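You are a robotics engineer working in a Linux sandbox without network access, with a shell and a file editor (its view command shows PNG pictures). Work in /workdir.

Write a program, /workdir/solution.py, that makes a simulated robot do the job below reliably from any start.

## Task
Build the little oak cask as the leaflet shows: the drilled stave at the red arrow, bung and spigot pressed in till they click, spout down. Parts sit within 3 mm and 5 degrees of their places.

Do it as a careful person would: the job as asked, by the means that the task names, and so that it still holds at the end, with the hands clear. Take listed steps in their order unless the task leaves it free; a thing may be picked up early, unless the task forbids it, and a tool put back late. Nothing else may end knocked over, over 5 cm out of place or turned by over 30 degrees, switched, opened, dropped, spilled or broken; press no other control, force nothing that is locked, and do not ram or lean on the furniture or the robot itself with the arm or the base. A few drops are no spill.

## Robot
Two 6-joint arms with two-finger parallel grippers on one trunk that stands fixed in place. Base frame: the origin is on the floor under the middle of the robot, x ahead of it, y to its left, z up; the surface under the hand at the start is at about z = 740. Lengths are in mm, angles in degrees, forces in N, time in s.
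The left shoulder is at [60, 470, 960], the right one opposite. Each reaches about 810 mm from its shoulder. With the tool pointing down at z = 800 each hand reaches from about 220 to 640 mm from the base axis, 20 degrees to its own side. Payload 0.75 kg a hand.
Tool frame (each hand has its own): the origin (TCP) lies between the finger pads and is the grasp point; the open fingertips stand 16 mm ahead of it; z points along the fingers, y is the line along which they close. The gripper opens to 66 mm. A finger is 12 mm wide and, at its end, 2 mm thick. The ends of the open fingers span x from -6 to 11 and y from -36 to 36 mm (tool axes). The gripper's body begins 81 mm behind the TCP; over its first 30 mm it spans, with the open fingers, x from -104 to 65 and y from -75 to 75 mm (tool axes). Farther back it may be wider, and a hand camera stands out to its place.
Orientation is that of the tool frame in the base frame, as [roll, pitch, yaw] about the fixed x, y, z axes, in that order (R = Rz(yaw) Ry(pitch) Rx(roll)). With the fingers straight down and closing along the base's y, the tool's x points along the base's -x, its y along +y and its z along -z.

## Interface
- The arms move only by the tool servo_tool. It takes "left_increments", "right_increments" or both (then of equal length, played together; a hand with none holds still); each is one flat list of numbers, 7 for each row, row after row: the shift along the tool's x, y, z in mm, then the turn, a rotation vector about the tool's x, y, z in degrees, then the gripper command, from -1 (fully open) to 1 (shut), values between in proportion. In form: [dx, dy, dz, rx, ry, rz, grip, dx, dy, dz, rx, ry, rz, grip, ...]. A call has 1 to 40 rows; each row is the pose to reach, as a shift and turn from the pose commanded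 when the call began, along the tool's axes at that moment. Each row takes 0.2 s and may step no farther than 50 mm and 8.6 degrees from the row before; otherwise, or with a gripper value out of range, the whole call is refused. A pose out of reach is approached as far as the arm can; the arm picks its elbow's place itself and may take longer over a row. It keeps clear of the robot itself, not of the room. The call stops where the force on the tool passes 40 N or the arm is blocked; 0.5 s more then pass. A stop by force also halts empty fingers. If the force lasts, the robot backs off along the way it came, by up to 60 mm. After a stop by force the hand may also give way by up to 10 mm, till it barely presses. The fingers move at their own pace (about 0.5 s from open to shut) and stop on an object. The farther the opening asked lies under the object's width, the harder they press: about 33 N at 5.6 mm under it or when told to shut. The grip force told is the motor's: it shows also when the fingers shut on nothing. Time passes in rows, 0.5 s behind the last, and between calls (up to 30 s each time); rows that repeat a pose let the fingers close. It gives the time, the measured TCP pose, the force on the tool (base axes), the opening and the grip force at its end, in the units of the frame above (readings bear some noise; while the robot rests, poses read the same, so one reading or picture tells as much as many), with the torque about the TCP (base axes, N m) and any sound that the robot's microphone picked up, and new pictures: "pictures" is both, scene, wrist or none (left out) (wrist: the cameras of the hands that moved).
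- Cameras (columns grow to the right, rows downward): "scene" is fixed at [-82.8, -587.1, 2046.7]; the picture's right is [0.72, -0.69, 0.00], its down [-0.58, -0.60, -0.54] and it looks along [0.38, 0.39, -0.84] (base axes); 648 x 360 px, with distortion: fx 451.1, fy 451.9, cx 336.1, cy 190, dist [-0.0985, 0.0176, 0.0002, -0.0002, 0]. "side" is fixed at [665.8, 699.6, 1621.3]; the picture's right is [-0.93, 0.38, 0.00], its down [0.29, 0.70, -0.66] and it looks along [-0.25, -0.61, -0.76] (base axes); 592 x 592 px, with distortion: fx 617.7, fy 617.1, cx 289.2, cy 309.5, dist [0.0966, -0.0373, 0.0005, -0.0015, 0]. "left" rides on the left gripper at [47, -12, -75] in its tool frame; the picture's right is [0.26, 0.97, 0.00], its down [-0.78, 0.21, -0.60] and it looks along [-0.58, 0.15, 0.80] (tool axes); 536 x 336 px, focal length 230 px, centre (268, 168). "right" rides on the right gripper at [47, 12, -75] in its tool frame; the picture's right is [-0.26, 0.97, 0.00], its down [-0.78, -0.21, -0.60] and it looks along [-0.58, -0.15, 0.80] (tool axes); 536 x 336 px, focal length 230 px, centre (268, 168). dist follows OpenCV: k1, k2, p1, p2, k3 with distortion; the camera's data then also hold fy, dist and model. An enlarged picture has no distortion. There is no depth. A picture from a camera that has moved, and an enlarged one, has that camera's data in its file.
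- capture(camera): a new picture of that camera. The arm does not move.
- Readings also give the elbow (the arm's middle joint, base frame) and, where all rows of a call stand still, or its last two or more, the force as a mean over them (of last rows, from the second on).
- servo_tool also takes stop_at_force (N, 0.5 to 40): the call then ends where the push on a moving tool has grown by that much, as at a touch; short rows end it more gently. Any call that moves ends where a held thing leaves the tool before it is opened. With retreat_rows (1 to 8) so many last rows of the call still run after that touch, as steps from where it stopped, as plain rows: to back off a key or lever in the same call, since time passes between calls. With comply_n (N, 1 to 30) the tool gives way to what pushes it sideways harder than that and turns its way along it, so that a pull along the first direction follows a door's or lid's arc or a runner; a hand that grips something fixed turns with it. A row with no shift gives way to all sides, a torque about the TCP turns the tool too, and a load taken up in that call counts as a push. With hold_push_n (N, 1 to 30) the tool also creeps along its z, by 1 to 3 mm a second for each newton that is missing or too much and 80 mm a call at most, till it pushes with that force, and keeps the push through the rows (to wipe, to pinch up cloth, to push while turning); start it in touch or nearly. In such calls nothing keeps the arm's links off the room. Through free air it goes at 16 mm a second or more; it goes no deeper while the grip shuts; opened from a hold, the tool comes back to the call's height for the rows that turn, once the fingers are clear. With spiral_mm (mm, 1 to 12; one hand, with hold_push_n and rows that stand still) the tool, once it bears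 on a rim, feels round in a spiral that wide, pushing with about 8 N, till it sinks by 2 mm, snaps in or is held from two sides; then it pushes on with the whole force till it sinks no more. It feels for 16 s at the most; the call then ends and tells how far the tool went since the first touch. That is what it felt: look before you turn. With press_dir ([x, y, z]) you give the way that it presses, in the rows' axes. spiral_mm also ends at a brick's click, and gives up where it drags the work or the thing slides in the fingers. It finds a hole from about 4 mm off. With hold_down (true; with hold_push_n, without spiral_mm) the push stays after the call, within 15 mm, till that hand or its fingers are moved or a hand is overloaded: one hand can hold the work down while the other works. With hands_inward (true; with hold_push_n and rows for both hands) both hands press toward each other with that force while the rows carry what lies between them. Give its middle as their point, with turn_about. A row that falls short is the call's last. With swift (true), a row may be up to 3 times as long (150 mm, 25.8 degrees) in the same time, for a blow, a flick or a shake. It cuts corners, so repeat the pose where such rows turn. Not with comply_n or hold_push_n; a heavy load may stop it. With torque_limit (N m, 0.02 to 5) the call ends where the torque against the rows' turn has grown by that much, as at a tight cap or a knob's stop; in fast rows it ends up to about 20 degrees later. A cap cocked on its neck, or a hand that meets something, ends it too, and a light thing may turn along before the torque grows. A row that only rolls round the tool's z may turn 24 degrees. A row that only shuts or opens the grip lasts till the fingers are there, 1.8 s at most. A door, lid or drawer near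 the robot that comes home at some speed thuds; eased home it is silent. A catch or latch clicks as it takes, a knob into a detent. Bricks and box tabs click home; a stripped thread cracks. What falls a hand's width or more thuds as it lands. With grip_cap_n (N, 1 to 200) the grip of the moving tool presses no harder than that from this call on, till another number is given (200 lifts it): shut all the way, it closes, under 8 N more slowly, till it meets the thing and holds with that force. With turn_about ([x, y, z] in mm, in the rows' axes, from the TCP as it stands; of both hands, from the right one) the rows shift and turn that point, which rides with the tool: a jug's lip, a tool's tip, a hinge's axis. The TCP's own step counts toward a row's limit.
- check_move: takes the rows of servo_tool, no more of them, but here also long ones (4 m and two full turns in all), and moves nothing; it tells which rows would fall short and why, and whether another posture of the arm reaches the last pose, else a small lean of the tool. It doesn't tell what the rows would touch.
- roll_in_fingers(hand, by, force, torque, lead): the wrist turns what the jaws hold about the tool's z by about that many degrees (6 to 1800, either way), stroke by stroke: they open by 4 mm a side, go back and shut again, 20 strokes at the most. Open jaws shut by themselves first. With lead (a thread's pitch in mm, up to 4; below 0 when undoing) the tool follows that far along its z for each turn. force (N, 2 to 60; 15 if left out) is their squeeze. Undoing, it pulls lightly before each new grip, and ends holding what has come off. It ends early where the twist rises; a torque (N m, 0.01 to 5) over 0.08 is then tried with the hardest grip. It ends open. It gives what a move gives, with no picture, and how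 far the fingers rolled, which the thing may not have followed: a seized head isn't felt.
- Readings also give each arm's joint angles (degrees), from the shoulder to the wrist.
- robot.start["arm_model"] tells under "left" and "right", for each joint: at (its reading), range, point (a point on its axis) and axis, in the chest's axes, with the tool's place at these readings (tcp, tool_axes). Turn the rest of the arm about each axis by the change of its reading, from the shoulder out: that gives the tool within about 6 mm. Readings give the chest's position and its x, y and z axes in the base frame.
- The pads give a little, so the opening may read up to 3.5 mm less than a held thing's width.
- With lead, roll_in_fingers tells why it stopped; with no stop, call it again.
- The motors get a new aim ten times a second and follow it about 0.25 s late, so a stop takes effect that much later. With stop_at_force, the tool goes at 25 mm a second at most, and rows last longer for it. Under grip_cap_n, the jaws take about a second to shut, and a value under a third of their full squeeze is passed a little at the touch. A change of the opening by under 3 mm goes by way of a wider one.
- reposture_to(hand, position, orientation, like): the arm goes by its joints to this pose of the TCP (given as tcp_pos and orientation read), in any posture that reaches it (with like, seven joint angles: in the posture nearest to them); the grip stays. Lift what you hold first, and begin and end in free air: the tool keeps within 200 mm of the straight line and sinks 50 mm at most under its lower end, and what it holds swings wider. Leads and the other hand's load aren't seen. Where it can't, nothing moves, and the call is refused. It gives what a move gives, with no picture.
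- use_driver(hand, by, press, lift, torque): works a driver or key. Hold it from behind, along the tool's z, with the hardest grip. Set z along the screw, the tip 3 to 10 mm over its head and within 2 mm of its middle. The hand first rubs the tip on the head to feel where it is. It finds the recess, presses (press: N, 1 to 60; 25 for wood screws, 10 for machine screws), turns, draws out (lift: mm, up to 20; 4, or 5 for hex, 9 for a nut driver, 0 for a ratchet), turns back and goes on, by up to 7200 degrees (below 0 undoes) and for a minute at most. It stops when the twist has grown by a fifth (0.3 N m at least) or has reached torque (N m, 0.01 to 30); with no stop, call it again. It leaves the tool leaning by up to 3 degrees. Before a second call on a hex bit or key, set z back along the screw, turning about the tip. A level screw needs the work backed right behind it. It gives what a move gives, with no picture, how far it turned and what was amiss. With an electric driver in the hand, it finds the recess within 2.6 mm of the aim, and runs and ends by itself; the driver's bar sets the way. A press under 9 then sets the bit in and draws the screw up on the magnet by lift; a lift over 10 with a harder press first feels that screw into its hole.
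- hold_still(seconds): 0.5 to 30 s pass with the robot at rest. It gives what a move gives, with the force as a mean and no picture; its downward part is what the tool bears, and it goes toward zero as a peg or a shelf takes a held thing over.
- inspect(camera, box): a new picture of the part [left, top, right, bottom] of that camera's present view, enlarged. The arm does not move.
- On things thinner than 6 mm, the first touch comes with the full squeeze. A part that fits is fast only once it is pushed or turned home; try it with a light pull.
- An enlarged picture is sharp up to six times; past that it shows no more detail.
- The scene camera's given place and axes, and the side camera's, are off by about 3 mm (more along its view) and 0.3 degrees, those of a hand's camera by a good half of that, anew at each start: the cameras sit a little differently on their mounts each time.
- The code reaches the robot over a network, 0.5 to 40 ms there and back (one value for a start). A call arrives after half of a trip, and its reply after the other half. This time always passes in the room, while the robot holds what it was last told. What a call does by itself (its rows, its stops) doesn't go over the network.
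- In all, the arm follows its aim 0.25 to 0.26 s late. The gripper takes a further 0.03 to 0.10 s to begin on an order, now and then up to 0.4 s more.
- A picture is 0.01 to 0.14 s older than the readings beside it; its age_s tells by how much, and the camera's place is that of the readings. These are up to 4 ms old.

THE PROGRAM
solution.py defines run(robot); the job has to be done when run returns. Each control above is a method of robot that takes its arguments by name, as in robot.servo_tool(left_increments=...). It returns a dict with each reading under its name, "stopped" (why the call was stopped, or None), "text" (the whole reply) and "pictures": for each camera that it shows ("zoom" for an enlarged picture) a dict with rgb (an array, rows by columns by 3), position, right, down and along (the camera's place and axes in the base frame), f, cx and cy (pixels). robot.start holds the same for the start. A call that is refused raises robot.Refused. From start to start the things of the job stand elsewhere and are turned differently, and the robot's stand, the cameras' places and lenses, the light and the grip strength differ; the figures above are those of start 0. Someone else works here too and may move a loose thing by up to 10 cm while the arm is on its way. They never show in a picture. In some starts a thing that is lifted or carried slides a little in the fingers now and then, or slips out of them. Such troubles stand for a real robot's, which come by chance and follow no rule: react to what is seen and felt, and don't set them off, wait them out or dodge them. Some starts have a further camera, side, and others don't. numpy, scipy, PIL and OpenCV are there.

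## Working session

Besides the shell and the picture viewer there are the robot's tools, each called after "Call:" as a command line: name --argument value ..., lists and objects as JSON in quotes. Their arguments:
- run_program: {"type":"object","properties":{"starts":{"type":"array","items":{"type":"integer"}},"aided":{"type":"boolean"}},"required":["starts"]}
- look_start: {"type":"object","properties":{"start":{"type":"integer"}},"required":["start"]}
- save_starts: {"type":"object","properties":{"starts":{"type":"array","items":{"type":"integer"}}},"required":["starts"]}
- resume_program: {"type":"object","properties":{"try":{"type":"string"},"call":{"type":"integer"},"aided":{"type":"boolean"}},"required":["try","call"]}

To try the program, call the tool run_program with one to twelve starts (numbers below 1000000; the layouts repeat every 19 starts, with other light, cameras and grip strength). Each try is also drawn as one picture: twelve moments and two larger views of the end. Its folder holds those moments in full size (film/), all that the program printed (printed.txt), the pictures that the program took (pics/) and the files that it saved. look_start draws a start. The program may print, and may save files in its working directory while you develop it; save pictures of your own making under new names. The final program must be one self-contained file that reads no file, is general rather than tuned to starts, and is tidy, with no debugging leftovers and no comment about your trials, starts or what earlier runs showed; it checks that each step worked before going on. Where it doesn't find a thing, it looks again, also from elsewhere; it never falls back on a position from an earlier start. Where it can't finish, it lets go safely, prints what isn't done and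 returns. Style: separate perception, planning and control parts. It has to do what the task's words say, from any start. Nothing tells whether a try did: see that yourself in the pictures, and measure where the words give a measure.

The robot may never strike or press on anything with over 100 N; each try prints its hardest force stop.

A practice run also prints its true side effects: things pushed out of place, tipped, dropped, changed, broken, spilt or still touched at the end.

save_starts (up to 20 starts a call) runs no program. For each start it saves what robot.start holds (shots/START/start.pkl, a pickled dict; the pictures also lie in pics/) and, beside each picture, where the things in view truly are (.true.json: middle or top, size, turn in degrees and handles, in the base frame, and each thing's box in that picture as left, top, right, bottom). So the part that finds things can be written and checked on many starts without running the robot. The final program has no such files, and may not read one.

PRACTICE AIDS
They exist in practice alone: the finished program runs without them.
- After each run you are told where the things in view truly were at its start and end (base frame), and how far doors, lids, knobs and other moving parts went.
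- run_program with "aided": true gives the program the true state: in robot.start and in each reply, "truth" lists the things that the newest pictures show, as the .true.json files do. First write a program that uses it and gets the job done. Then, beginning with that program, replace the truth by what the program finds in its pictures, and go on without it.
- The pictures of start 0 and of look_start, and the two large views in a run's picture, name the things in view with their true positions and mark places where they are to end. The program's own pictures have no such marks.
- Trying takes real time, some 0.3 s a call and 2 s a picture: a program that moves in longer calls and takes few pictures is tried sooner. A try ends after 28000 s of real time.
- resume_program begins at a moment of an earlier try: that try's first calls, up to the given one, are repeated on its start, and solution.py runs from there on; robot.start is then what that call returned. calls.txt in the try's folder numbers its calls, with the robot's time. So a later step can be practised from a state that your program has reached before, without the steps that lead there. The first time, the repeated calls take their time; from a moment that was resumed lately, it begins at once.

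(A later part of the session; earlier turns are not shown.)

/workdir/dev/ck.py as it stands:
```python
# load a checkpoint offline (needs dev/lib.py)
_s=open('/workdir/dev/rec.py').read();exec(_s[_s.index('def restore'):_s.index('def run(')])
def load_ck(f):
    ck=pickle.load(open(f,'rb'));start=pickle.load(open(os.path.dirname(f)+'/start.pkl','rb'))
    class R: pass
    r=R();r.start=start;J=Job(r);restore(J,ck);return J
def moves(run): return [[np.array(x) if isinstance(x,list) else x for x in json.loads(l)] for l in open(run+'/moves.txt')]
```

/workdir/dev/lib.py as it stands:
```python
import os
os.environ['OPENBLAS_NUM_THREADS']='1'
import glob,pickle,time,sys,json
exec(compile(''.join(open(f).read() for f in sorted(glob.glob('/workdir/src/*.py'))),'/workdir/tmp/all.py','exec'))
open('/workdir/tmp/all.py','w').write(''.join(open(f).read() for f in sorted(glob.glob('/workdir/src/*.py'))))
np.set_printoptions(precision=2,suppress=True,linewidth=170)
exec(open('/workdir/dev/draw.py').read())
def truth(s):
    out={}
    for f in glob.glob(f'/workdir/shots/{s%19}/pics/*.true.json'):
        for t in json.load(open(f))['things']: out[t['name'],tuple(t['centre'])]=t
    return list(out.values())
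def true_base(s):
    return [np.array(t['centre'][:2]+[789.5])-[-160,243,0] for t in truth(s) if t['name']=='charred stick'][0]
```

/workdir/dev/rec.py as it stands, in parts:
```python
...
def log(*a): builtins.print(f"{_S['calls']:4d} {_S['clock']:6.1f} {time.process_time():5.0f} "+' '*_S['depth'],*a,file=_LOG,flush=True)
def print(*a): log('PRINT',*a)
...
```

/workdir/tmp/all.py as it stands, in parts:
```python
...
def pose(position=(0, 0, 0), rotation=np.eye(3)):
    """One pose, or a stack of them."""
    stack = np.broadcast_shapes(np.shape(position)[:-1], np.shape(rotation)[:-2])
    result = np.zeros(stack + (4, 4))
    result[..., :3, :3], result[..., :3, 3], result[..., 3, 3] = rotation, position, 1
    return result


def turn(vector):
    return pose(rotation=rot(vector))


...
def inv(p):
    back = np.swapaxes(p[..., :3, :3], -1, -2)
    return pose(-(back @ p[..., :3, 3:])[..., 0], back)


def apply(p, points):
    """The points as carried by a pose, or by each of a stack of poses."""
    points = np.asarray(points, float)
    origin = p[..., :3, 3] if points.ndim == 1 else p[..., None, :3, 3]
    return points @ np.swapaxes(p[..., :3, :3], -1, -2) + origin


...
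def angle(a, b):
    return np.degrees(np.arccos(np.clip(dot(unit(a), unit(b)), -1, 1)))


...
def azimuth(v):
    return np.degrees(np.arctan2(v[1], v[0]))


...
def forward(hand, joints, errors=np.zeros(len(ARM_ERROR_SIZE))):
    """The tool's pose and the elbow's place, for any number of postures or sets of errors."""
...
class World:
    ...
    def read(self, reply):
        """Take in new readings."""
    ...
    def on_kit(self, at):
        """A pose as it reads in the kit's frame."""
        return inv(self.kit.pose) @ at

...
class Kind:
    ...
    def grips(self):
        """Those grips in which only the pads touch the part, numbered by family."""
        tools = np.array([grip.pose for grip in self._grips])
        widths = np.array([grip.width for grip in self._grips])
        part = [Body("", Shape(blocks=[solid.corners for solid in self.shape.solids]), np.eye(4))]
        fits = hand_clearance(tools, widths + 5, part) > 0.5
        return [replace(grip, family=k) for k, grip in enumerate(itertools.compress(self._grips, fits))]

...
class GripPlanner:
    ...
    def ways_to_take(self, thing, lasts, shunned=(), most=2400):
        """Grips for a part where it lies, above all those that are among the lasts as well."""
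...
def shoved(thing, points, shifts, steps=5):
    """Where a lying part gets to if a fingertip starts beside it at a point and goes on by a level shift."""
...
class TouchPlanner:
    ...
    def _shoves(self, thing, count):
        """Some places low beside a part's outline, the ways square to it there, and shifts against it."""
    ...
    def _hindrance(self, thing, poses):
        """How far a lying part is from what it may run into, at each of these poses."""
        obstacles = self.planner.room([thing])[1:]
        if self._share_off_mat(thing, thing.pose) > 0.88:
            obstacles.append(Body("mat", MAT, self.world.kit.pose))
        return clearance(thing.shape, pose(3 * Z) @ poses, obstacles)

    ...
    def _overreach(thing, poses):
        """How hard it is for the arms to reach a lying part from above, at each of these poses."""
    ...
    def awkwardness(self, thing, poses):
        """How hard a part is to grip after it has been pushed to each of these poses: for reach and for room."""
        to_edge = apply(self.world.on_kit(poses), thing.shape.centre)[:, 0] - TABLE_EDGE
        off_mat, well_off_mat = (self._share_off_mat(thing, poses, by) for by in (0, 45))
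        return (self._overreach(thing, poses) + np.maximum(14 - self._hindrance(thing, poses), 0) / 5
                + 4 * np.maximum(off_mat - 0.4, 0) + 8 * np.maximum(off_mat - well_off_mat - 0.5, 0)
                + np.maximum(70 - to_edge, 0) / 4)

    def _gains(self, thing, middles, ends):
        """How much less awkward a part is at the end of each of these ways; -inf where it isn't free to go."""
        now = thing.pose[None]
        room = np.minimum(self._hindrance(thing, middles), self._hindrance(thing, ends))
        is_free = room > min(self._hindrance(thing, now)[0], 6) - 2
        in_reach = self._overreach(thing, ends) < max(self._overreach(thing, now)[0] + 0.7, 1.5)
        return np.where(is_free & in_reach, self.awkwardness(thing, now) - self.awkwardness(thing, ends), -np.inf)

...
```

```bash
cd /workdir; cat dev/rec.py | head -150; head -c 600 runs/026_start66/moves.txt; ls dev
```

```text
# ---- development only: logging, recording and checkpoints
import os,pickle,time,glob,json,traceback,resource,builtins
CFG=json.load(open('/workdir/dev/cfg.json'))
np.set_printoptions(precision=2,suppress=True,linewidth=200)
_S=dict(n=0,calls=0,clock=0,depth=0);_LOG=open('log.txt','a');_MOV=open('moves.txt','a')
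def log(*a): builtins.print(f"{_S['calls']:4d} {_S['clock']:6.1f} {time.process_time():5.0f} "+' '*_S['depth'],*a,file=_LOG,flush=True)
def print(*a): log('PRINT',*a)
_SEEN=Counter();_RT=Counter();_RN=Counter()
class Proxy:
    def __init__(s,r,start): s.r,s.start,s.Refused=r,start,r.Refused
    def __getattr__(s,k):
        def f(**kw):
            _S['calls']+=1;t0=time.time();o=getattr(s.r,k)(**kw);_RT[k]+=time.time()-t0;_RN[k]+=1;_S['clock']=o.get('clock',_S['clock'])
            if o.get('stopped'):log('STOPPED',k,o['stopped'])
            if 1:
                for l in o['text'].split('\n'):
                    if l.strip() and (k not in('capture','inspect') or 'heard' in l) and not l.startswith(('clock','left_','right_','chest')):
                        key=''.join(c for c in l if c.isalpha())[:60];_SEEN[key]+=1
                        if _SEEN[key]<3 or any(x in l for x in('sound','heard','click','thud')):log('TEXT',l[:260])
            return o
        return f
def _short(a):
    if isinstance(a,Body):return f"{a.name}@{apply(inv(_J.world.kit.pose),a.centre).round()}"
    if isinstance(a,Grip):return f"G({a.hand},w{a.width:.0f},o{a.opening:.0f},c{a.cost:.1f},f{a.family},p{apply(a.pose,PAD).round()},y{a.pose[:3,1].round(2)},z{a.pose[:3,2].round(2)})"
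    if isinstance(a,Placing):return f"P(c{a.cost:.1f},s{a.short},o{a.opening:.0f})"
    if isinstance(a,Touch):return f'T({a.hand},p{a.point.round()},s{a.shift.round()},z{a.pose[:3,2].round(2)})'
    if isinstance(a,Seat):return f"S({azimuth(a.goal[:3,3]):.0f})"
    if isinstance(a,(str,int,float)):return str(a)
    return '.'
def trace(cls,*names):
    for name in names:
        def wrap(f,name=name):
            def g(self,*a,**k):
                log(name,*map(_short,a));_S['depth']+=1
                try:return f(self,*a,**k)
                finally:_S['depth']-=1
            return g
        if hasattr(cls,name):setattr(cls,name,wrap(getattr(cls,name)))
trace(Hands,'take','pass_on','press','shove','drag','centre','slide_to_middle','lay_down');trace(Mover,'_get_clear');trace(Eyes,'examine','review','find_in_hand','find_swung');trace(Scout,'take_stock','find_tap_stave');trace(Job,'recover','check_on','dislodge');trace(Insertion,'hover','ease_home','press_home')
_ii=Insertion.__init__
def _init(self,*a):log('insertion',*map(_short,a[1:]),_short(_J.hands.grip_on(a[1])));_ii(self,*a)
Insertion.__init__=_init
_pic=Driver.picture
def _picture(self,camera,around=None):
    _flush();v=_pic(self,camera,around);_S['n']+=1;_S['view']=(self.world,camera,v,_S['n'],[]);return v
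Driver.picture=_picture
def _flush():
    if _S.get('view'):
        w,name,v,n,notes=_S.pop('view')
        log(f'v{n} {name} f{v.focal:.0f}',*notes)
        if CFG.get('save',1):
            d=dict(name=name,rgb=cv2.imencode('.jpg',v.rgb,[1,96])[1],f=v.focal,c=v.middle+.5,pose=_S.pop('vpose',v.pose),occ=[(b.name,'palm' if b.shape is PALM else 'limb' if b.shape is LIMB else [k for k in FINGERS if FINGERS[k] is b.shape][0],b.pose) for b in v.occluders],things=_S.pop('things',None) or [(t.name,t.pose,t.holder) for t in w.things],tag='')
            pickle.dump(d,open(f'v{n:03d}.pkl','wb'))
_loc=locate
def locate(*a,**k):
    _S['fit']=_loc(*a,**k);return _S['fit']
_meas=World._measure
def _measure(self,name,view,body,*a):
    before=inv(self.camera(name))@body.pose;r=_meas(self,name,view,body,*a);f=_S['fit']
    if _S.get('view'):
        d=body.shape.twist(before,inv(self.camera(name))@body.pose) if r else np.zeros(6)
        _S['view'][4].append(f"| {body.name[:5]} {'' if r else 'NO '}{f.score:.0f}/{f.share:.2f}/{f.lead:.0f}"+(f" d{norm(d[:3]):.1f},{norm(d[3:]):.1f}" if r else ''))
        _S['things']=[(t.name,t.pose,t.holder) for t in self.things]
    return r
World._measure=_measure
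def _report(tag,thing,seat):
    _flush();rel=inv(seat.at(0))@thing.pose
    log(tag,np.array(seat.miss(thing.pose)),'tip',apply(rel,seat.tip)-seat.tip,'rot',rotvec(rel)[:2],'sd',round(_J.world.doubt_between(thing,seat.tip,seat.host),2))
_wa=Eyes.watch
def _watch(self,thing,seat,*a):
    _report('pre',thing,seat);r=_wa(self,thing,seat,*a);_report('miss' if r else 'miss UNSEEN',thing,seat);return r
Eyes.watch=_watch
_fis=Eyes._fit_in_seat
def _fit(self,seat,views):
    _flush();f=_fis(self,seat,views);log('miss fit',seat.name,len(views),'views',f'{f.score:.0f}/{f.share:.2f}/{f.in_sight:.0f}',np.array(seat.miss(self.world.kit.pose@f.pose)),'home' if seat.is_home(self.world.kit.pose@f.pose) else 'NOT HOME');return f
Eyes._fit_in_seat=_fit
_stm=Hands.slide_to_middle
def _slide_to_middle(self,hand,seat):
    _stm(self,hand,seat);_flush();log('lid at',self.world.on_kit(seat.thing.pose)[:3,3])
Hands.slide_to_middle=_slide_to_middle
_le=Driver.lean
def _lean(self,hand,tool,point,force):
    r=_le(self,hand,tool,point,force);log('lean',hand,force.round(1),'F',self.reply[hand+'_force'],'off',(self.world.tool(hand)-tool)[:3,3],'ok' if r else 'CUT');return r
Driver.lean=_lean
_pl=Driver._play
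def _play(self,hand,aims,*o):
    _flush();r=_pl(self,hand,aims,*o);R=self.reply
    builtins.print(json.dumps([_S['calls'],hand,self.aim_is_known[hand],*[np.round(x,3).tolist() for x in (self.aim[hand],self.world.joints[hand],R[hand+'_force'],R[hand+'_wrist_torque'],R[hand+'_gripper_width'])]]),file=_MOV,flush=True);return r
Driver._play=_play
_fo=Driver.follow
def _follow(self,hand,path,*a,**k):
    q0=self.world.joints[hand];r=_fo(self,hand,path,*a,**k);path=np.atleast_2d(path)
    builtins.print(json.dumps([_S['calls'],hand,np.round(q0,3).tolist(),np.round(path,3).tolist(),np.round(self.world.joints[hand],3).tolist(),np.round(self.world.joints[OTHER[hand]],3).tolist()]),file=_PAT,flush=True)
    if not r or np.abs(self.world.joints[hand]-path[-1]).max()>3:log('SHORT',hand,self.world.joints[hand]-path[-1],self.reply['text'].replace('\n',' ; ')[:420])
    return r
Driver.follow=_follow;_PAT=open('paths.txt','a')
def cheat(eyes):
    w=eyes.world
    for n,p in pickle.load(open('/workdir/dev/cheat.pkl','rb'))[int(os.getcwd().split('start')[-1])%19]:w.add(n,KINDS[n].shape,w.kit.pose@p,doubt(2,2))
    eyes.planner.unseen_height=12;return True
if CFG.get('cheat'):Scout.survey=cheat
_gr=Driver.grip
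def _grip(self,hand,opening):
    r=_gr(self,hand,opening);log('grip',hand,round(opening,1),'->',r,'F',self.reply[hand+'_force']);return r
Driver.grip=_grip
_add=World.add
def _a(self,name,*a):
    t=_add(self,name,*a);log('add',_short(t));return t
World.add=_a
_fg=World.forget
def _f(self,t):log('forget',_short(t));_fg(self,t)
World.forget=_f
_adv=Job.advance
def _advance(self,seat):
    _flush();w,m=self.world,self.mover
    ck=dict(S={k:_S[k] for k in('n','calls','clock')},w={k:v for k,v in vars(w).items() if k not in('things','kit')},things=[{k:v for k,v in vars(t).items() if k!='shape'} for t in w.things],
        m={k:v for k,v in vars(m).items() if k not in('robot','world','planner','reply','lag')},lag={h:vars(m.lag[h]) for h in HANDS},unseen=self.planner.unseen_height,
        seats=[(w.things.index(s.thing) if s.thing in w.things else None,s.has_clicked) for s in self.seats],tcp=[m.reply[h+'_tcp_pos'] for h in HANDS])
    if not os.path.exists('start.pkl'):pickle.dump(m.robot.start,open('start.pkl','wb'))
    pickle.dump(ck,open(f"ck{_S['calls']:04d}.pkl",'wb'));log('== CK',seat.name,_short(seat),'seated',sum(t.seated for t in w.things))
    if sum(t.seated for t in w.things)>=CFG.get('stop',99) or time.time()-_T0>CFG.get('limit',1e9) or os.path.exists('STOP'):raise _Stop
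    return _adv(self,seat)
Job.advance=_advance;_T0=time.time()
class _Stop(Exception):pass
def restore(J,ck):
    w=J.world;vars(w).update(ck['w']);vars(J.mover).update(ck['m']);J.planner.unseen_height=ck['unseen'];w.things=[]
    for h in ck.get('lag',()):vars(J.mover.lag[h]).update(ck['lag'][h])
    for d in ck['things']:
        t=w.kit if d['name']=='kit' else Thing(d['name'],LEAFLET if d['name']=='leaflet' else KINDS[d['name']].shape,0);vars(t).update(d);w.things.append(t)
    for s,(k,c) in zip(J.seats,ck['seats']):s.thing,s.has_clicked=None if k is None else w.things[k],c
    w.count_as_seated(w.kit,False)
def run(robot):
    global _J
    ck=None
    if CFG.get('resume'):
        ck=pickle.load(open(CFG['resume'],'rb'));start=pickle.load(open(os.path.dirname(CFG['resume'])+'/start.pkl','rb'))
    _J=J=Job(Proxy(robot,start if ck else robot.start))
    if ck:
        restore(J,ck);_S.update(ck['S'])
        log('resumed',ck['tcp'],[robot.start.get(h+'_tcp_pos') for h in HANDS])
        if 'left_tcp_pos' in robot.start:J.mover._take(robot.start)
        if any(s.thing for s in J.stages[1]):J.stages=J.stages[1:]
    try:
        if CFG.get('exp'):exec(open(CFG['exp']).read(),globals());experiment(J)
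        else:
            if ck or J.prepare():J.assemble()
            J.persist(J.withdraw)
    except _Stop:pass
[3, "left", true, [-14.74, -30.75, 105.42, -0.18, 84.83, 0.27], [-15.21, -30.124, 105.554, -0.063, 85.069, -0.381], [2.7, -1.5, 3.6], [-0.02, 0.06, 0.06], 66.1]
[6, "right", true, [14.74, -30.75, 105.42, 0.199, 84.83, -0.27], [14.624, -30.104, 105.406, 0.327, 85.098, -0.1], [2.9, 1.6, 3.6], [-0.05, 0.02, -0.13], 66.0]
[9, "left", true, [-57.955, 26.42, 77.906, 1.125, 37.78, -127.866], [-57.63, 26.774, 79.099, 0.9, 37.803, -127.306], [-2.8, 5.3, 0.0], [0.08, 0.05, -0.02], 66.1]
[11, "left", true, [-33.059, 31.584, 77.114, -58.375, 33.327, -124.628], [-33.134, 32.284, 76.875, -58.068, 33.969, -1arms.py
base.py
cfg.json
cheat.pkl
ck.py
crop.py
draw.py
fake.py
gt.py
gt0.pkl
gt1.pkl
gt13.pkl
gt14.pkl
gt15.pkl
gt16.pkl
gt2.pkl
gt3.pkl
gt4.pkl
gt6.pkl
gt7.pkl
gt9.pkl
ins.py
kin.py
kin0.py
kitparams.py
last.sh
late.py
lg.sh
lib.py
meas.py
mem.sh
mk.sh
mock.py
mont.py
ortho.py
pecks.py
prof.py
rec.py
shapefit.py
shove.py
show.py
sub.py
swung.py
takes.py
tourtest.py
x_drag.py
```

```bash
cd /workdir; cat dev/x_drag.py; cat > tmp/dr2.py <<'E'
exec(open('dev/lib.py').read());exec(open('dev/ck.py').read())
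import re
num=lambda s:np.array([float(x) for x in re.findall(r'-?\d+\.?\d*',s)])
for f in sorted(glob.glob('runs/02[5-9]*/log.txt')):
    L=open(f).read().split('\n');M={m[0]:m for m in moves(os.path.dirname(f))}
    for i,l in enumerate(L):
        m=re.search(r'(drag) (.*?)@\[(.*?)\] T\((\w+),p\[(.*?)\],s\[(.*?)\],z\[(.*?)\]',l)
        if m:
            le=[k for k in L[i+1:i+14] if ' lean ' in k]
            mv=M[int(le[0].split()[0])];T=forward(mv[1],mv[4])[0]
            nx=[re.search(r'(check_on|drag|shove|take|after) .*?@\[(.*?)\]',k) for k in L[i+1:i+40]];nx=[k for k in nx if k]
            p=num(m[3]);e=num(nx[0][2])-p if nx else None;r=num(nx[1][2])-p if len(nx)>1 else None
            res=[k[18:] for k in L[i+1:i+40] if 'RESULT' in k or 'DRAGGED' in k][:1]
            print(f[5:16],p,num(m[5])[0],'up',T[2,:3].round(2),'lead',(mv[3]-mv[4]).round(1),'exp',e[:2],'got',res or r[:2])
E
timeout 200 python tmp/dr2.py | sed 's/\. / /g; s/  */ /g' | cut -c1-250
```

```text
def experiment(J):
    J.persist(J.scout.get_bearings)
    J.scout.take_stock(LEFT_ZONE,['stick','stave'],6);J.planner.unseen_height=12
    w=J.world
    flat=[t for t in w.named('stave') if abs(t.pose[2,0])>0.8 and not J.grips.is_pinned(t)]
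    flat.sort(key=lambda t:-J.touches.awkwardness(t,t.pose[None])[0])
    log('flat',[(_short(t),round(J.touches.awkwardness(t,t.pose[None])[0],1),round(t.pose[2,0],2)) for t in flat])
    n=0
    for t in flat:
        try:
            J.check_on(t)
            touch=J.touches.drag(t,-0.5)
            if not touch: log('no drag');continue
            before=w.on_kit(t.pose);sh=before[:3,:3]@touch.shift
            J.hands.drag(t,touch)
            exp=apply(w.on_kit(t.pose),t.shape.centre)-apply(before,t.shape.centre)
            try: J.check_on(t,2)
            except Lost: log('lost')
            log('RESULT up',round(before[2,0],2),'planned',sh.round(),'expected',exp.round(),'got',(apply(w.on_kit(t.pose),t.shape.centre)-apply(before,t.shape.centre)).round(1),'turn',t.shape.twist(before,w.on_kit(t.pose))[3:].round())
            n+=1
            if n==3:break
        except Setback as e: log('setback',e)
    J.persist(J.withdraw)
025_start14 [121 425 -43.] 8.0 up [ 0.04 0.45 -0.89] lead [-0 0.6 0.3 -0.6 0.4 0.1] exp [ 9 22.] got [' RESULT up 1.0 planned [10 22 0.] expected [ 9 22 0.] got [11.7 27.5 1.6] turn [0 1 0.]']
025_start14 [105 216 -34.] -7.0 up [ 0.55 -0.21 -0.81] lead [-0.1 0.5 0.2 0.8 0.4 -0.4] exp [-2 10.] got [' RESULT up -1.0 planned [-3 15 0.] expected [-3 10 1.] got [ 2.6 -0.1 -0.1] turn [-0 1 0.]']
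025_start14 [-42 290 -16.] -7.0 up [ 0.18 -0.14 -0.97] lead [ 0.3 0.5 -0 0.1 -0.2 0.1] exp [ 8 12.] got [' RESULT up -0.99 planned [13 14 0.] expected [ 9 12 0.] got [ 2.3 0.4 -1.8] turn [ 1 -0 1.]']
025_start15 [ 87 401 -16.] 8.0 up [-0.03 -0.17 -0.98] lead [ 0.2 0.8 -0.1 0.1 0.3 -0.4] exp [ 4 27.] got [' RESULT up 1.0 planned [11 15 -0.] expected [ 3 27 0.] got [ 4.3 30.4 -9 ] turn [-8 3 -0.]']
025_start15 [ 22 436 -28.] 8.0 up [ 0 0 -1.] lead [ 0.1 0.5 -0.1 -0.5 -0 0 ] exp [-30 23.] got [' RESULT up 1.0 planned [-45 27 0.] expected [-30 23 0.] got [-38.8 31.3 -5.3] turn [-15 -15 -17.]']
025_start15 [-119 291 -33.] -7.0 up [-0.04 0.15 -0.99] lead [0.3 0.6 0.2 0.2 0 0.4] exp [-10 69.] got [' RESULT up -1.0 planned [-11 82 -0.] expected [-10 69 0.] got [-10.3 87.3 0.6] turn [-0 0 2.]']
025_start7/ [178 379 -44.] -7.0 up [ 0.31 0.37 -0.88] lead [ 0.4 0.7 0.9 -0.1 0 0.2] exp [20 9.] got [' RESULT up -0.98 planned [25 11 -0.] expected [20 9 1.] got [21.4 19 -3.7] turn [-7 -5 2.]']
025_start7/ [-121 337 -32.] -7.0 up [-0.08 -0.12 -0.99] lead [0.3 0.3 0.1 0.1 0.1 0.1] exp [-12 21.] got [' RESULT up -1.0 planned [-15 25 0.] expected [-12 21 -1.] got [-14.5 28.3 -1.5] turn [ 1 -8 0.]']
025_start7/ [-132 135 -26.] -7.0 up [-0.01 0.02 -1 ] lead [-0 0.3 0.4 -0.1 0.1 -0.3] exp [-21 -23.] got [' RESULT up -1.0 planned [-35 -65 0.] expected [-20 -22 0.] got [-21.5 -28.6 -6 ] turn [-5 4 -2.]']
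026_start40 [-117 106 -32.] -7.0 up [ 0.04 0.03 -1 ] lead [-0 0.3 0.2 0.2 0.2 0.2] exp [ 7 -20.] got [ 11 -16.]
026_start43 [139 148 -47.] -7.0 up [ 0.33 -0.39 -0.86] lead [ 0.2 0.4 0.7 -0.3 1 0.2] exp [ 6 11.] got [ 5 10.]
026_start46 [231 273 -46.] -7.0 up [ 0.1 -0.61 -0.78] lead [-0.1 0.6 0.5 0.6 0.9 -0.6] exp [-25 24.] got [-2 2.]
026_start66 [173 115 -43.] 8.0 up [-0.81 0.03 -0.58] lead [-0.1 0.5 0.5 2.5 0.2 -2.3] exp [ -9 -17.] got [0 0.]
026_start66 [173 114 -43.] 8.0 up [-0.07 -0.72 -0.69] lead [-0 0.5 0.5 -0.1 1 0.3] exp [-10 -16.] got [0 0.]
026_start66 [180 106 -44.] 5.0 up [-0.49 -0.58 -0.65] lead [-0.2 0.9 -1 -0.6 0.8 0.7] exp [-11 -9.] got [0 0.]
026_start66 [180 106 -43.] 8.0 up [-0.68 0.32 -0.66] lead [-0.2 0.9 -0.1 0.3 1.4 -0.5] exp [-2 -4.] got [ 0 -1.]
026_start66 [178 104 -46.] 5.0 up [-0.64 0.36 -0.68] lead [-0.2 0.7 0.6 0.4 0.9 -0.6] exp [ -8 -11.] got [1 2.]
026_start66 [180 106 -44.] 8.0 up [-0.71 -0.33 -0.62] lead [-0.2 0.5 0.7 0.9 1 -0.6] exp [-15 -15.] got [-1 0.]
026_start66 [179 105 -46.] 5.0 up [-0.5 -0.56 -0.66] lead [ 0.2 0.7 0.7 0.3 0.7 -0.5] exp [-12 -8.] got [0 1.]
026_start66 [177 101 -45.] 5.0 up [ 0.08 0.71 -0.7 ] lead [ 0.3 0.7 0.4 0.1 1.3 -0 ] exp [-5 -2.] got [-1 0.]
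026_start66 [176 101 -46.] 5.0 up [-0.72 -0.18 -0.67] lead [-0.1 1.2 -0.2 -0.2 1.3 0.1] exp [-2 13.] got [0 0.]
026_start66 [175 100 -46.] 5.0 up [ 0.27 -0.67 -0.69] lead [0 0.9 0.1 0 1.2 0.1] exp [0 1.] got [2 2.]
026_start66 [176 101 -45.] 8.0 up [ 0.31 0.69 -0.65] lead [ 0.1 0.8 0.3 -0.3 0.9 0.6] exp [-7 15.] got [1 1.]
026_start66 [177 102 -43.] 5.0 up [ 0.46 -0.6 -0.65] lead [ 0.1 0.6 0.7 1.4 0.8 -1.3] exp [-11 -16.] got [-1 0.]
026_start66 [163 81 -44.] 5.0 up [-0.64 -0.41 -0.65] lead [-0.2 0.9 0.1 0.6 0.8 -0.4] exp [11 15.] got [ 1 -1.]
026_start66 [163 81 -44.] 5.0 up [-0.34 -0.65 -0.68] lead [-0 0.6 0.5 -0.3 0.9 -0 ] exp [10 18.] got [0 0.]
026_start90 [-30 168 -34.] -7.0 up [ 0.05 0.01 -1 ] lead [ 0.3 0.4 0.4 0.1 -0.2 0.2] exp [11 11.] got [13 13.]
```

```bash
cd /workdir; cat src/b_arm.py; cat > tmp/a3.py <<'E'
exec(open('dev/lib.py').read());exec(open('dev/ck.py').read())
M={m[0]:m for m in moves('runs/026_start66')}
for k in (585,586,587,588,604,605,606,641,642,643,644,645): 
    if k in M: print(k,M[k][4],M[k][3]-M[k][4],M[k][5])
E
timeout 100 python tmp/a3.py
```

```text
# ======================================================================================
# Kinematics. Six joints: waist, shoulder, elbow, forearm roll, wrist pitch, tool roll.
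# ======================================================================================

HANDS = ("left", "right")
OTHER = {"left": "right", "right": "left"}
SHOULDER = {"left": np.array([60.0, 470, 960]), "right": np.array([60.0, -470, 960])}
UPPER_ARM, FOREARM, HAND_LENGTH = np.array([59.55, 0, 300]), 300.0, 199.8
JOINT_LOW = np.array([-170, -98, 22, -168, 9, -168])
JOINT_HIGH = np.array([170, 70, 172, 168, 105, 168])
CAMERA_MOUNT = {"left": pose([47, -12, -75], rot([-31.15, -23.98, 72.46])),
                "right": pose([47, 12, -75], rot([-25.68, -33.38, 100.81]))}

# The ways in which an arm differs from its readings, and how large each usually is.
OFFSET, PLAY, SHIFT, LEAN, LENGTH, SAG = (slice(0, 6), slice(6, 12), slice(12, 15),
                                          slice(15, 17), slice(17, 20), slice(20, 23))
ARM_ERROR_SIZE = np.array([1.2, 1.2, 1.2, 3, 3, 3] + [0.2, 0.1, 0.1, 0.25, 0.2, 0.3] + [4] * 3
                          + [0.3] * 2 + [1.5] * 3 + [0.6] * 3)


def spin(axis, degrees):
    """Rotation matrices about a coordinate axis, one for each angle."""
    radians = np.radians(degrees)
    i, j = (axis + 1) % 3, (axis + 2) % 3
    matrices = np.zeros(np.shape(radians) + (3, 3))
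    matrices[..., axis, axis] = 1
    matrices[..., i, i] = matrices[..., j, j] = np.cos(radians)
    matrices[..., j, i] = np.sin(radians)
    matrices[..., i, j] = -np.sin(radians)
    return matrices


def forward(hand, joints, errors=np.zeros(len(ARM_ERROR_SIZE))):
    """The tool's pose and the elbow's place, for any number of postures or sets of errors."""
    q = joints + errors[..., OFFSET] + errors[..., PLAY]
    upper = np.sin(np.radians(q[..., 1] + 11))
    fore = np.sin(np.radians(q[..., 1] + q[..., 2]))
    tool = (fore * np.cos(np.radians(q[..., 4])) + np.cos(np.radians(q[..., 1] + q[..., 2]))
            * np.sin(np.radians(q[..., 4])) * np.cos(np.radians(q[..., 3])))
    sag = errors[..., SAG] * np.stack([0.6 * upper + 0.4 * fore, fore, tool], -1)
    lean, stretch = errors[..., LEAN], 1 + errors[..., LENGTH] / 300
    axes = (spin(0, lean[..., 0]) @ spin(1, lean[..., 1]) @ spin(2, q[..., 0])
            @ spin(1, q[..., 1] + sag[..., 0]))
    elbow = SHOULDER[hand] + errors[..., SHIFT] + axes @ UPPER_ARM * stretch[..., :1]
    axes = axes @ spin(1, q[..., 2] + sag[..., 1] - 90)
    wrist = elbow + axes[..., 0] * FOREARM * stretch[..., 1:2]
    axes = axes @ spin(0, q[..., 3]) @ spin(1, q[..., 4] + sag[..., 2] * np.cos(np.radians(q[..., 3])))
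    axes = axes @ spin(0, q[..., 5]) @ spin(1, 90)
    return pose(wrist + axes[..., 2] * HAND_LENGTH * stretch[..., 2:], axes), elbow


def backward(hand, tool):
    """The postures whose readings are these poses; the arm is straight where it falls short."""
    reach = tool[..., :3, 3] - HAND_LENGTH * tool[..., :3, 2] - SHOULDER[hand]
    span, upper = norm(reach), norm(UPPER_ARM)
    crook = np.degrees(np.arctan2(UPPER_ARM[0], UPPER_ARM[2]))

    def corner(a, b, opposite):
        return np.degrees(np.arccos(np.clip((a * a + b * b - opposite ** 2) / (2 * a * b), -1, 1)))

    waist = np.degrees(np.arctan2(reach[..., 1], reach[..., 0]))
    shoulder = np.degrees(np.arccos(reach[..., 2] / span)) - corner(upper, span, FOREARM) - crook
    elbow = 180 - corner(upper, FOREARM, span) + crook
    rest = spin(1, 90 - shoulder - elbow) @ spin(2, -waist) @ tool[..., :3, :3] @ spin(1, -90)
    wrist = np.degrees([np.arctan2(rest[..., 1, 0], -rest[..., 2, 0]),
                        np.arccos(np.clip(rest[..., 0, 0], -1, 1)),
                        np.arctan2(rest[..., 0, 1], rest[..., 0, 2])])
    return np.stack([waist, shoulder, elbow, *wrist], -1)


def room_to_move(joints):
    """How many degrees the tightest joint has left; negative for a posture that can't be."""
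    return np.minimum(joints - JOINT_LOW, JOINT_HIGH - joints).min(-1)
586 [-31.83  63.34  55.82 -59.49  16.44  71.09] [-0.31 -0.64 -0.89 -1.83 -0.51  1.87] [-6.7  4.   3.2]
587 [-31.84  63.85  56.12 -64.92  15.6   76.45] [-0.08  0.48  0.52  2.51  0.2  -2.34] [ 2.6 -1.1  8.5]
588 [-33.83  64.6   54.17 -58.52  15.73  68.93] [-0.27  0.53 -0.39 -0.1   0.44  0.4 ] [-3.8  2.8  9.6]
604 [-35.72  63.24  52.37  -5.9   17.88 -77.31] [ 0.17 -0.58 -1.17  0.23 -0.48 -0.07] [-8.8  5.4  3.7]
605 [-35.72  63.81  52.37  -5.69  17.2  -77.48] [-0.02  0.46  0.53 -0.12  0.99  0.28] [ 3.7 -3.2  9.7]
606 [-37.64  64.55  50.69  -3.58  18.28 -80.3 ] [-0.34  0.67 -0.99 -0.02  0.84  0.07] [-7.   5.8 10.2]
641 [-34.64  65.37  49.91  24.93  16.82 -80.08] [ 0.11 -0.25 -2.06 -0.24  0.42  0.08] [-8.   6.1  3.9]
642 [-34.65  66.02  49.12  24.86  17.56 -80.06] [-0.19  0.91 -1.02 -0.57  0.84  0.68] [-7.9  6.2 12. ]
643 [-35.85  65.84  49.83  27.99  16.92 -83.77] [-1.06  0.55  0.56 -1.33  1.07  1.22] [10.3 -6.2  8.1]
644 [-36.04  65.47  50.63  29.77  16.85 -85.86] [-1.48  0.38  0.9  -1.08  0.79  0.56] [ 7.8 -3.8  7.5]
645 [-36.32  64.99  51.68  31.76  16.68 -88.16] [-1.73  0.42  0.77 -1.31  0.76  0.75] [ 7.6 -1.4  8.1]
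```

```bash
cd /workdir; cat > tmp/a4.py <<'E'
exec(open('dev/lib.py').read());exec(open('dev/ck.py').read())
J=load_ck('runs/026_start66/ck0595.pkl');W=J.world
print(J.robot.start['arm_model']['left'] if 0 else [j['range'] for j in (J.robot.start['arm_model']['left'].get('joints') or [])])
t=[t for t in W.things if t.name=='stave' and not t.seated][0]
p0=W.on_kit(t.pose);c0=apply(p0,t.shape.centre);y0=azimuth(p0[:3,2])
for yaw in map(float,sys.argv[1:]):
    print('yaw',yaw)
    for x in (135,150,165,180,195):
        row=[]
        for y in range(0,221,20):
            p=pose([x,y,c0[2]])@turn((yaw-y0)*Z)@pose(-c0)@p0
            t.pose=W.kit.pose@p
            if J.touches._hindrance(t,t.pose[None])[0]<-1 or apply(p,t.shape.corners)[:,0].min()<108: row.append('  x  ');continue
            w=J.grips.ways_to_take(t,[],(),6000)
            g=min(w,key=lambda g:g.cost) if w else None
            row.append(f'{g.hand[0]}{g.cost:4.1f}' if g else '  .  ')
        print(x,' '.join(row))
E
(timeout 300 python -u tmp/a4.py 35 52 65 > tmp/o1.txt &  timeout 300 python -u tmp/a4.py 80 95 110 > tmp/o2.txt; wait); cat tmp/o1.txt tmp/o2.txt; python - <<'E'
import pickle
s=pickle.load(open('/workdir/runs/026_start66/start.pkl','rb'));print(s['arm_model']['left'])
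E
```

```text
[]
yaw 35.0
135   x     x     x     x     x     x     x     x     x     x     x     x  
150   x     x     x     x     x     x     x     x     x     x     x     x  
165   x     x     x     x     x     x     x     x     x     x     x     x  
180   x     x     x     x     x     x     x     x     x     x     x     x  
195   x     x     x     x     x     x     x     x   l 8.5 l 6.5 l 4.1 l 3.0
yaw 52.0
135   x     x     x     x     x     x     x     x     x     x     x     x  
150   x     x     x     x     x     x     x     x     x     x     x     x  
165   x     x     x     x     x     x     x     x     x     x     x     x  
180   x     x     x     x     .     .     .     .     .     .     .   l 5.7
195   x     x     x     x     x     x     x     .     .     .     .     .  
yaw 65.0
135   x     x     x     x     x     x     x     x     x     x     x     x  
150   x     x     x     x     x     x     x     x     x     x     x     x  
165 r 0.8 r 1.2 r 2.7   .     .     .     .     .     .     .   l 6.6 l 5.7
180 r 0.8 r 0.9 r 1.9   .     .     .     .     .     .     .   l 8.9 l 8.0
195   x     x     x   r 3.4   .     .     .     .     .     .     .   l10.0
[]
yaw 80.0
135   x     x     x     x     x     x     x     x     x     x     x     x  
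150 r 1.6 r 1.8 r 2.9   .     .   l 5.3 l 4.6 l 4.2 l 3.6 l 3.0 l 2.6 l 2.0
165 r 1.1 r 1.7 r 2.5   .     .     .   l 6.0 l 5.1 l 4.5 l 4.1 l 3.6 l 2.9
180 r 2.0 r 2.1 r 2.7   .     .     .     .     .   l 5.9 l 5.2 l 4.7 l 4.2
195 r 7.6 r 5.2 r 5.3 r 6.1   .     .     .     .     .     .   l 6.2 l 5.7
yaw 95.0
135 r 2.7 r 3.1 r 4.0   .     .     .   l 4.7 l 3.8 l 3.0 l 2.5 l 2.2 l 1.8
150 r 2.5 r 3.1 r 5.3 l 6.1 l 4.8 l 2.7 l 2.1 l 1.8 l 1.3 l 1.1 l 0.9 l 0.8
165 r 3.5 r 4.2 r 5.8 l 5.1 l 4.2 l 3.9 l 3.0 l 2.3 l 1.8 l 1.6 l 1.2 l 1.1
180   .     .     .     .   l 5.3 l 4.5 l 4.1 l 3.4 l 2.8 l 2.2 l 1.8 l 1.7
195   x     .     .     .     .   l 6.0 l 4.8 l 4.1 l 3.6 l 3.2 l 2.9 l 2.4
yaw 110.0
135   x     x     x     x     x     x     x     x     x     x     x     x  
150   x     x     x     x     x     x     x     x     x     x     x     x  
165   .     .     .   l 3.3 l 2.3 l 1.5 l 1.2 l 1.0 l 0.9 l 0.8 l 0.7 l 0.6
180   x     .   l 5.5 l 2.9 l 2.2 l 1.9 l 1.8 l 1.2 l 1.1 l 1.0 l 0.9 l 0.8
195   x     x     x     x     x     x   l 2.0 l 1.9 l 1.5 l 1.2 l 1.1 l 1.0
{'at': [50.16, 7.38, 0.0, 77.85, 0.01, 96.07, 49.94], 'range': [[-175.0, 175.0], [-104.0, 70.0], [0.0, 0.0], [2.0, 178.0], [-175.0, 175.0], [-105.0, 126.0], [-175.0, 175.0]], 'point': [[60.0, 470.0, -48.1], [60.0, 470.0, 0.0], [60.0, 470.0, 0.0], [122.5, 395.1, 289.9], [250.2, 242.0, 306.5], [314.0, 165.5, 314.8], [312.5, 167.3, 210.1]], 'axis': [[0.0, 0.0, -1.0], [0.7679, 0.6406, 0.0], [0.0, 0.0, 0.0], [0.7679, 0.6406, 0.0], [-0.6384, 0.7652, -0.0831], [0.7679, 0.6406, -0.0002], [0.0147, -0.0173, 0.9997]], 'slides': [False, False, False, False, False, False, False], 'tcp': [311.2, 169.0, 115.1], 'tool_axes': [[-0.9999, 0.0031, 0.0139], [0.0033, 0.9998, 0.0173], [-0.0139, 0.0173, -0.9998]]}
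```

```bash
cd /workdir; cat > tmp/a5.py <<'E'
exec(open('dev/lib.py').read());exec(open('dev/ck.py').read())
J=load_ck('runs/026_start66/ck0595.pkl');W=J.world
t=[t for t in W.things if t.name=='stave' and not t.seated][0]
p0=W.on_kit(t.pose);c0=apply(p0,t.shape.centre);y0=azimuth(p0[:3,2]);T=J.touches
print('now',T._overreach(t,t.pose[None]),T.awkwardness(t,t.pose[None]),T._hindrance(t,t.pose[None]))
for yaw in (52,65,80,95,110):
    print('yaw',yaw)
    for x in (165,180,195):
        P=np.array([W.kit.pose@pose([x,y,c0[2]])@turn((yaw-y0)*Z)@pose(-c0)@p0 for y in range(0,221,20)])
        print(x,' '.join(f'{a:3.1f}/{b:4.1f}' for a,b in zip(T._overreach(t,P),T.awkwardness(t,P))))
points, inward, shifts = T._shoves(t, 3000)
ends = shoved(t, points, shifts);E=W.on_kit(ends)
g=T._gains(t, shoved(t, points, shifts / 2), ends)
yaw=azimuth(E[:,:3,2]);c=apply(E,t.shape.centre)
skew = angle(shifts, ((ends @ inv(t.pose))[:, :3, :3] @ inward[..., None])[..., 0])
for k in np.argsort(-yaw)[:200:8]: print(apply(inv(t.pose),points[k]).round(),(shifts[k]@t.pose[:3,:3]).round(),c[k].round(),yaw[k].round(),g[k].round(1),skew[k].round())
E
timeout 200 python tmp/a5.py
```

```text
now [0.99] [5.45] [3.68]
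yaw 52
165 0.0/ 5.5 0.0/ 5.5 0.0/ 5.5 0.0/ 5.5 0.0/ 5.5 0.0/ 5.5 0.8/ 6.2 1.7/ 7.1 2.6/ 8.0 3.5/ 9.0 4.5/10.0 5.5/11.0
180 0.0/ 5.5 0.0/ 5.5 0.0/ 5.5 0.0/ 5.5 0.0/ 5.0 0.7/ 5.5 1.6/ 6.9 2.5/ 7.5 3.4/ 7.1 4.3/ 7.0 5.3/ 7.7 6.3/ 8.7
195 0.0/ 6.4 0.0/ 6.2 0.0/ 6.1 0.1/ 6.1 0.8/ 6.8 1.6/ 7.2 2.4/ 8.0 3.3/ 8.4 4.2/ 9.4 5.1/ 9.1 6.1/ 8.5 7.0/ 9.4
yaw 65
165 0.0/ 3.3 0.0/ 3.1 0.0/ 3.1 0.0/ 3.1 0.7/ 3.7 1.4/ 4.5 2.2/ 5.2 3.0/ 6.0 3.8/ 6.9 4.7/ 7.7 5.5/ 8.6 6.5/ 9.6
180 0.0/ 5.0 0.0/ 5.3 0.3/ 5.1 0.9/ 5.3 1.6/ 5.5 2.3/ 5.7 3.0/ 5.9 3.8/ 6.2 4.6/ 7.0 5.5/ 7.9 6.4/ 8.8 7.3/ 9.7
195 0.1/ 5.9 0.7/ 6.2 1.2/ 6.7 1.9/ 7.2 2.5/ 7.8 3.2/ 8.2 3.9/ 9.3 4.7/ 9.6 5.5/ 9.1 6.3/ 8.7 7.2/ 9.6 8.1/10.5
yaw 80
165 1.5/ 3.9 2.0/ 4.4 2.5/ 4.9 3.0/ 5.4 3.6/ 6.0 4.3/ 6.7 4.9/ 7.3 5.6/ 8.0 6.2/ 8.6 5.7/ 8.1 5.3/ 7.7 4.8/ 7.2
180 2.5/ 5.0 3.0/ 5.4 3.5/ 5.9 4.0/ 6.4 4.6/ 7.0 5.2/ 7.6 5.9/ 8.3 6.6/ 9.0 7.2/ 9.6 6.8/ 9.2 6.3/ 8.7 5.8/ 8.2
195 3.5/ 8.4 4.0/ 8.4 4.5/ 8.4 5.0/ 8.4 5.6/ 8.6 6.2/ 8.8 6.8/ 9.2 7.5/ 9.9 8.2/10.6 7.8/10.2 7.3/ 9.7 6.9/ 9.3
yaw 95
165 5.5/ 7.9 5.9/ 8.3 5.9/ 8.3 5.2/ 7.6 4.7/ 7.1 4.1/ 6.5 3.6/ 6.0 3.2/ 5.6 2.7/ 5.1 2.4/ 4.8 2.0/ 4.4 1.7/ 4.1
180 6.5/10.8 6.9/10.8 6.8/10.3 6.2/ 9.2 5.6/ 8.3 5.1/ 7.5 4.6/ 7.0 4.2/ 6.6 3.8/ 6.2 3.4/ 5.8 3.1/ 5.5 2.7/ 5.1
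195 7.5/13.2 7.9/13.3 7.8/13.1 7.2/12.2 6.6/11.3 6.1/10.5 5.6/ 9.6 5.2/ 8.7 4.8/ 7.9 4.4/ 7.2 4.1/ 6.5 3.8/ 6.2
yaw 110
165 4.2/ 8.9 3.5/ 7.7 2.7/ 6.4 2.0/ 5.2 1.4/ 4.1 0.7/ 3.4 0.2/ 2.8 0.0/ 2.6 0.0/ 2.6 0.0/ 2.6 0.0/ 2.6 0.0/ 2.6
180 5.1/10.8 4.4/ 9.8 3.6/ 9.0 3.0/ 8.3 2.3/ 7.5 1.7/ 6.5 1.1/ 5.4 0.6/ 4.4 0.2/ 3.5 0.0/ 2.9 0.0/ 2.4 0.0/ 2.4
195 6.0/13.4 5.3/12.7 4.6/11.8 3.9/10.6 3.3/ 9.5 2.7/ 8.5 2.1/ 7.5 1.6/ 7.0 1.2/ 6.5 0.8/ 6.0 0.4/ 5.2 0.1/ 4.4
[ -3.  32. 141.] [ -0. -69. -34.] [134. 102. -44.] 64.0 -inf 6.0
```

```bash
cd /workdir; cat dev/shove.py; grep -n "def line" -A22 src/g1_plan.py; grep -n "def room" -A14 src/g1_plan.py; grep -n "def hand_clearance" -A16 src/*.py; grep -n "^def clearance" -A26 src/*.py
```

```text
exec(open('dev/lib.py').read());exec(open('dev/ck.py').read());exec(open('dev/fake.py').read())
tiles=[]
def draw(w,t,seq):
    im=np.full((420,360,3),255,np.uint8)
    def px(p): p=apply(inv(w.kit.pose),p);return np.c_[(480-p[:,1])*.8,(290-p[:,0])*.8+20].astype(np.int32)
    def poly(p,c,th=1): q=px(p);cv2.polylines(im,[cv2.convexHull(q)],True,c,th)
    poly(apply(w.kit.pose,MAT.corners),(0,160,0))
    for s_ in FIXTURES.solids:poly(apply(w.kit.pose,s_.corners),(150,150,150))
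    for o in w.things[1:]:
        if o is not t:poly(apply(o.pose,o.shape.corners),(200,200,200))
    for k,(p,tl,sh) in enumerate(seq):
        c=[(0,0,0),(255,0,0),(0,0,255),(200,0,200),(0,150,150),(150,150,0),(0,0,0)][k]
        poly(apply(p,t.shape.corners),c)
        if tl is not None:
            a=apply(tl,np.array([[4,0,15.5],[4,0,-40]]));q=px(np.vstack([a,a[:1]+sh]));cv2.line(im,tuple(q[0]),tuple(q[1]),c,3);cv2.arrowedLine(im,tuple(q[0]),tuple(q[2]),c,1)
    tiles.append(im)
def trial(w,t,tag):
    P=Planner(w);P.unseen_height=12;G=GripPlanner(P);T=TouchPlanner(G);seq=[];out=[]
    for k in range(6):
        t0=time.time();c=min([g.cost for g in G.ways_to_take(t,[],most=6000)],default=99);out.append(f'c{c:.1f} a{T.awkwardness(t,t.pose[None])[0]:.1f} borne{int(G.is_borne(t))}')
        tc=T.shove(t,1 if c<99 else .3) if c>AWKWARD+.5*k else None
        if not tc:seq.append((t.pose,None,None));break
        sh=t.pose[:3,:3]@tc.shift;seq.append((t.pose,t.pose@tc.pose,sh));out.append(f'[{tc.hand[0]} {norm(sh):.0f}mm tilt{angle((t.pose@tc.pose)[:3,2],-Z):.0f} room{room_to_move(w.posture(tc.hand,t.pose@tc.pose)):.0f} {time.time()-t0:.0f}s]')
        w.put(t,shoved(t,apply(t.pose,tc.point),sh),doubt(1,1))
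    print(tag,*out,flush=True);draw(w,t,seq)
for s,xy in ((7,(93,183)),(9,(185,111)),(14,(105,216)),(15,(106,227))):
    w=fake_world(s);t=min(w.things,key=lambda t:norm(apply(inv(w.kit.pose),t.centre)[:2]-xy))
    w.things=[x for x in w.things if 'stave' not in x.name or x is t];trial(w,t,s)
for r,c in (('022_start26',700),('022_start28',590),('022_start33',860),('022_start34',790),('023_start45',640),('023_start45',730),('023_start37',640),('023_start52',689)):
    f=sorted(x for x in glob.glob(f'runs/{r}/ck*.pkl') if int(x[-8:-4])>=c)[0]
    w=load_ck(f).world;t=[t for t in w.named('stave') if not t.seated][0];trial(w,t,r)
cv2.imwrite('tmp/m.png',np.vstack([np.hstack(tiles[:4]),np.hstack(tiles[4:8]),np.hstack(tiles[8:])])[...,::-1])
81:    def line(self, hand, tools):
82-        """Postures that lead the tool straight through these poses, or None if there are none."""
83-        steps = []
84-        for a, b in zip([self.world.tool(hand), *tools], tools):
85-            mm, degrees = gap(a, b)
86-            count = int(max(mm / 12, degrees / 4)) + 1
87-            steps += list(nudged(a, np.outer(np.arange(1, count + 1) / count, twist_between(a, b))))
88-        joints = np.vstack([self.world.joints[hand], self.world.posture(hand, np.array(steps))])
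89-        smooth = np.abs(np.diff(joints, axis=0)).max() < 25
90-        return joints[1:] if smooth and room_to_move(joints[1:]).min() > -4 else None
91-
92-    def route(self, hand, goal, opening=None):
93-        """Postures that lead to the goal clear of everything, or None."""
94-        start, obstacles = self.world.joints[hand], self.surroundings(hand)
95-        ends = np.array([start, goal])
96-        tight = np.minimum(self.arm_clearance(hand, ends, obstacles, opening), TRAVEL_CLEARANCE) - 1.5
97-        end_tools, low = self.world.reach(hand, ends)[0], self.headroom(hand, ends) - 6
98-
99-        def passable(a, b):
100-            steps = np.linspace(a, b, int(np.abs((b - a) * JOINT_COST).sum() / 2.5) + 3)
101-            away = norm(self.world.reach(hand, steps)[0][:, None, :3, 3] - end_tools[:, :3, 3])
102-            away = np.maximum(away - 15, 0)
103-            return ((self.headroom(hand, steps) >= np.minimum((low + away / 3).min(1), 0)).all()
47:    def room(self, without=()):
48-        """The floor, and then everything else that is in nobody's hand."""
49-        kit = self.world.kit
50-        return [Body("floor", FLOOR, kit.pose), Body("fixtures", FIXTURES, kit.pose), Body("walls", WALLS, kit.pose),
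51-                *[thing for thing in self.world.things if thing.holder is None and thing not in (kit, *without)]]
52-
53-    def other_arm(self, hand):
54-        """The other arm and what that holds."""
55-        return [body.grown(ARM_MARGIN) for body in self.world.arm(OTHER[hand])] + self.world.held_by(OTHER[hand])
56-
57-    def surroundings(self, hand):
58-        return self.room() + self.other_arm(hand)
59-
60-    def forearms(self, hand, joints):
61-        return arm_bodies(hand, *self.world.reach(hand, joints), 0)[3].pose
src/g1_plan.py:34:def hand_clearance(tools, opening, obstacles):
src/g1_plan.py-35-    """The room around a hand at each pose; its body has to keep farther off than its fingers."""
src/g1_plan.py-36-    fingers = [clearance(FINGERS[side], tools @ pose(np.multiply.outer(side * opening / 2, Y)), obstacles)
src/g1_plan.py-37-               for side in (1, -1)]
src/g1_plan.py-38-    return np.min([*fingers, clearance(PALM, tools, obstacles, FAR + 6) - 6], 0)
src/g1_plan.py-39-
src/g1_plan.py-40-
src/g1_plan.py-41-class Planner:
src/g1_plan.py-42-    def __init__(self, world):
src/g1_plan.py-43-        self.world = world
src/g1_plan.py-44-        self.random = np.random.default_rng(1)
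src/g1_plan.py-45-        self.unseen_height = STAVE_HEIGHT
src/g1_plan.py-46-
src/g1_plan.py-47-    def room(self, without=()):
src/g1_plan.py-48-        """The floor, and then everything else that is in nobody's hand."""
src/g1_plan.py-49-        kit = self.world.kit
src/g1_plan.py-50-        return [Body("floor", FLOOR, kit.pose), Body("fixtures", FIXTURES, kit.pose), Body("walls", WALLS, kit.pose),
src/g1_plan.py:14:def clearance(shape, poses, obstacles, far=FAR):
src/g1_plan.py-15-    """For each pose of a shape, its least distance from the obstacles, up to far."""
src/g1_plan.py-16-    least = np.full(len(poses), far)
src/g1_plan.py-17-    middles = apply(poses, shape.centre)
src/g1_plan.py-18-    for obstacle in obstacles:
src/g1_plan.py-19-        margin = obstacle.margin
src/g1_plan.py-20-        near = np.flatnonzero(norm(middles - obstacle.centre) - margin < shape.radius + obstacle.shape.radius + far)
src/g1_plan.py-21-        if not len(near):
src/g1_plan.py-22-            continue
src/g1_plan.py-23-        relative = inv(obstacle.pose) @ poses[near]
src/g1_plan.py-24-        for piece in shape.bulk:
src/g1_plan.py-25-            centres = apply(relative, piece.centre)
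src/g1_plan.py-26-            for solid in obstacle.shape.bulk:
src/g1_plan.py-27-                close = (solid.distance(centres) - margin < piece.radius + least[near]) & (least[near] > -6 - margin)
src/g1_plan.py-28-                if close.any():
src/g1_plan.py-29-                    found = solid.distance(apply(relative[close], piece.skin)).min(1) - margin
src/g1_plan.py-30-                    least[near[close]] = np.minimum(least[near[close]], found)
src/g1_plan.py-31-    return least
src/g1_plan.py-32-
src/g1_plan.py-33-
src/g1_plan.py-34-def hand_clearance(tools, opening, obstacles):
src/g1_plan.py-35-    """The room around a hand at each pose; its body has to keep farther off than its fingers."""
src/g1_plan.py-36-    fingers = [clearance(FINGERS[side], tools @ pose(np.multiply.outer(side * opening / 2, Y)), obstacles)
src/g1_plan.py-37-               for side in (1, -1)]
src/g1_plan.py-38-    return np.min([*fingers, clearance(PALM, tools, obstacles, FAR + 6) - 6], 0)
src/g1_plan.py-39-
src/g1_plan.py-40-
```

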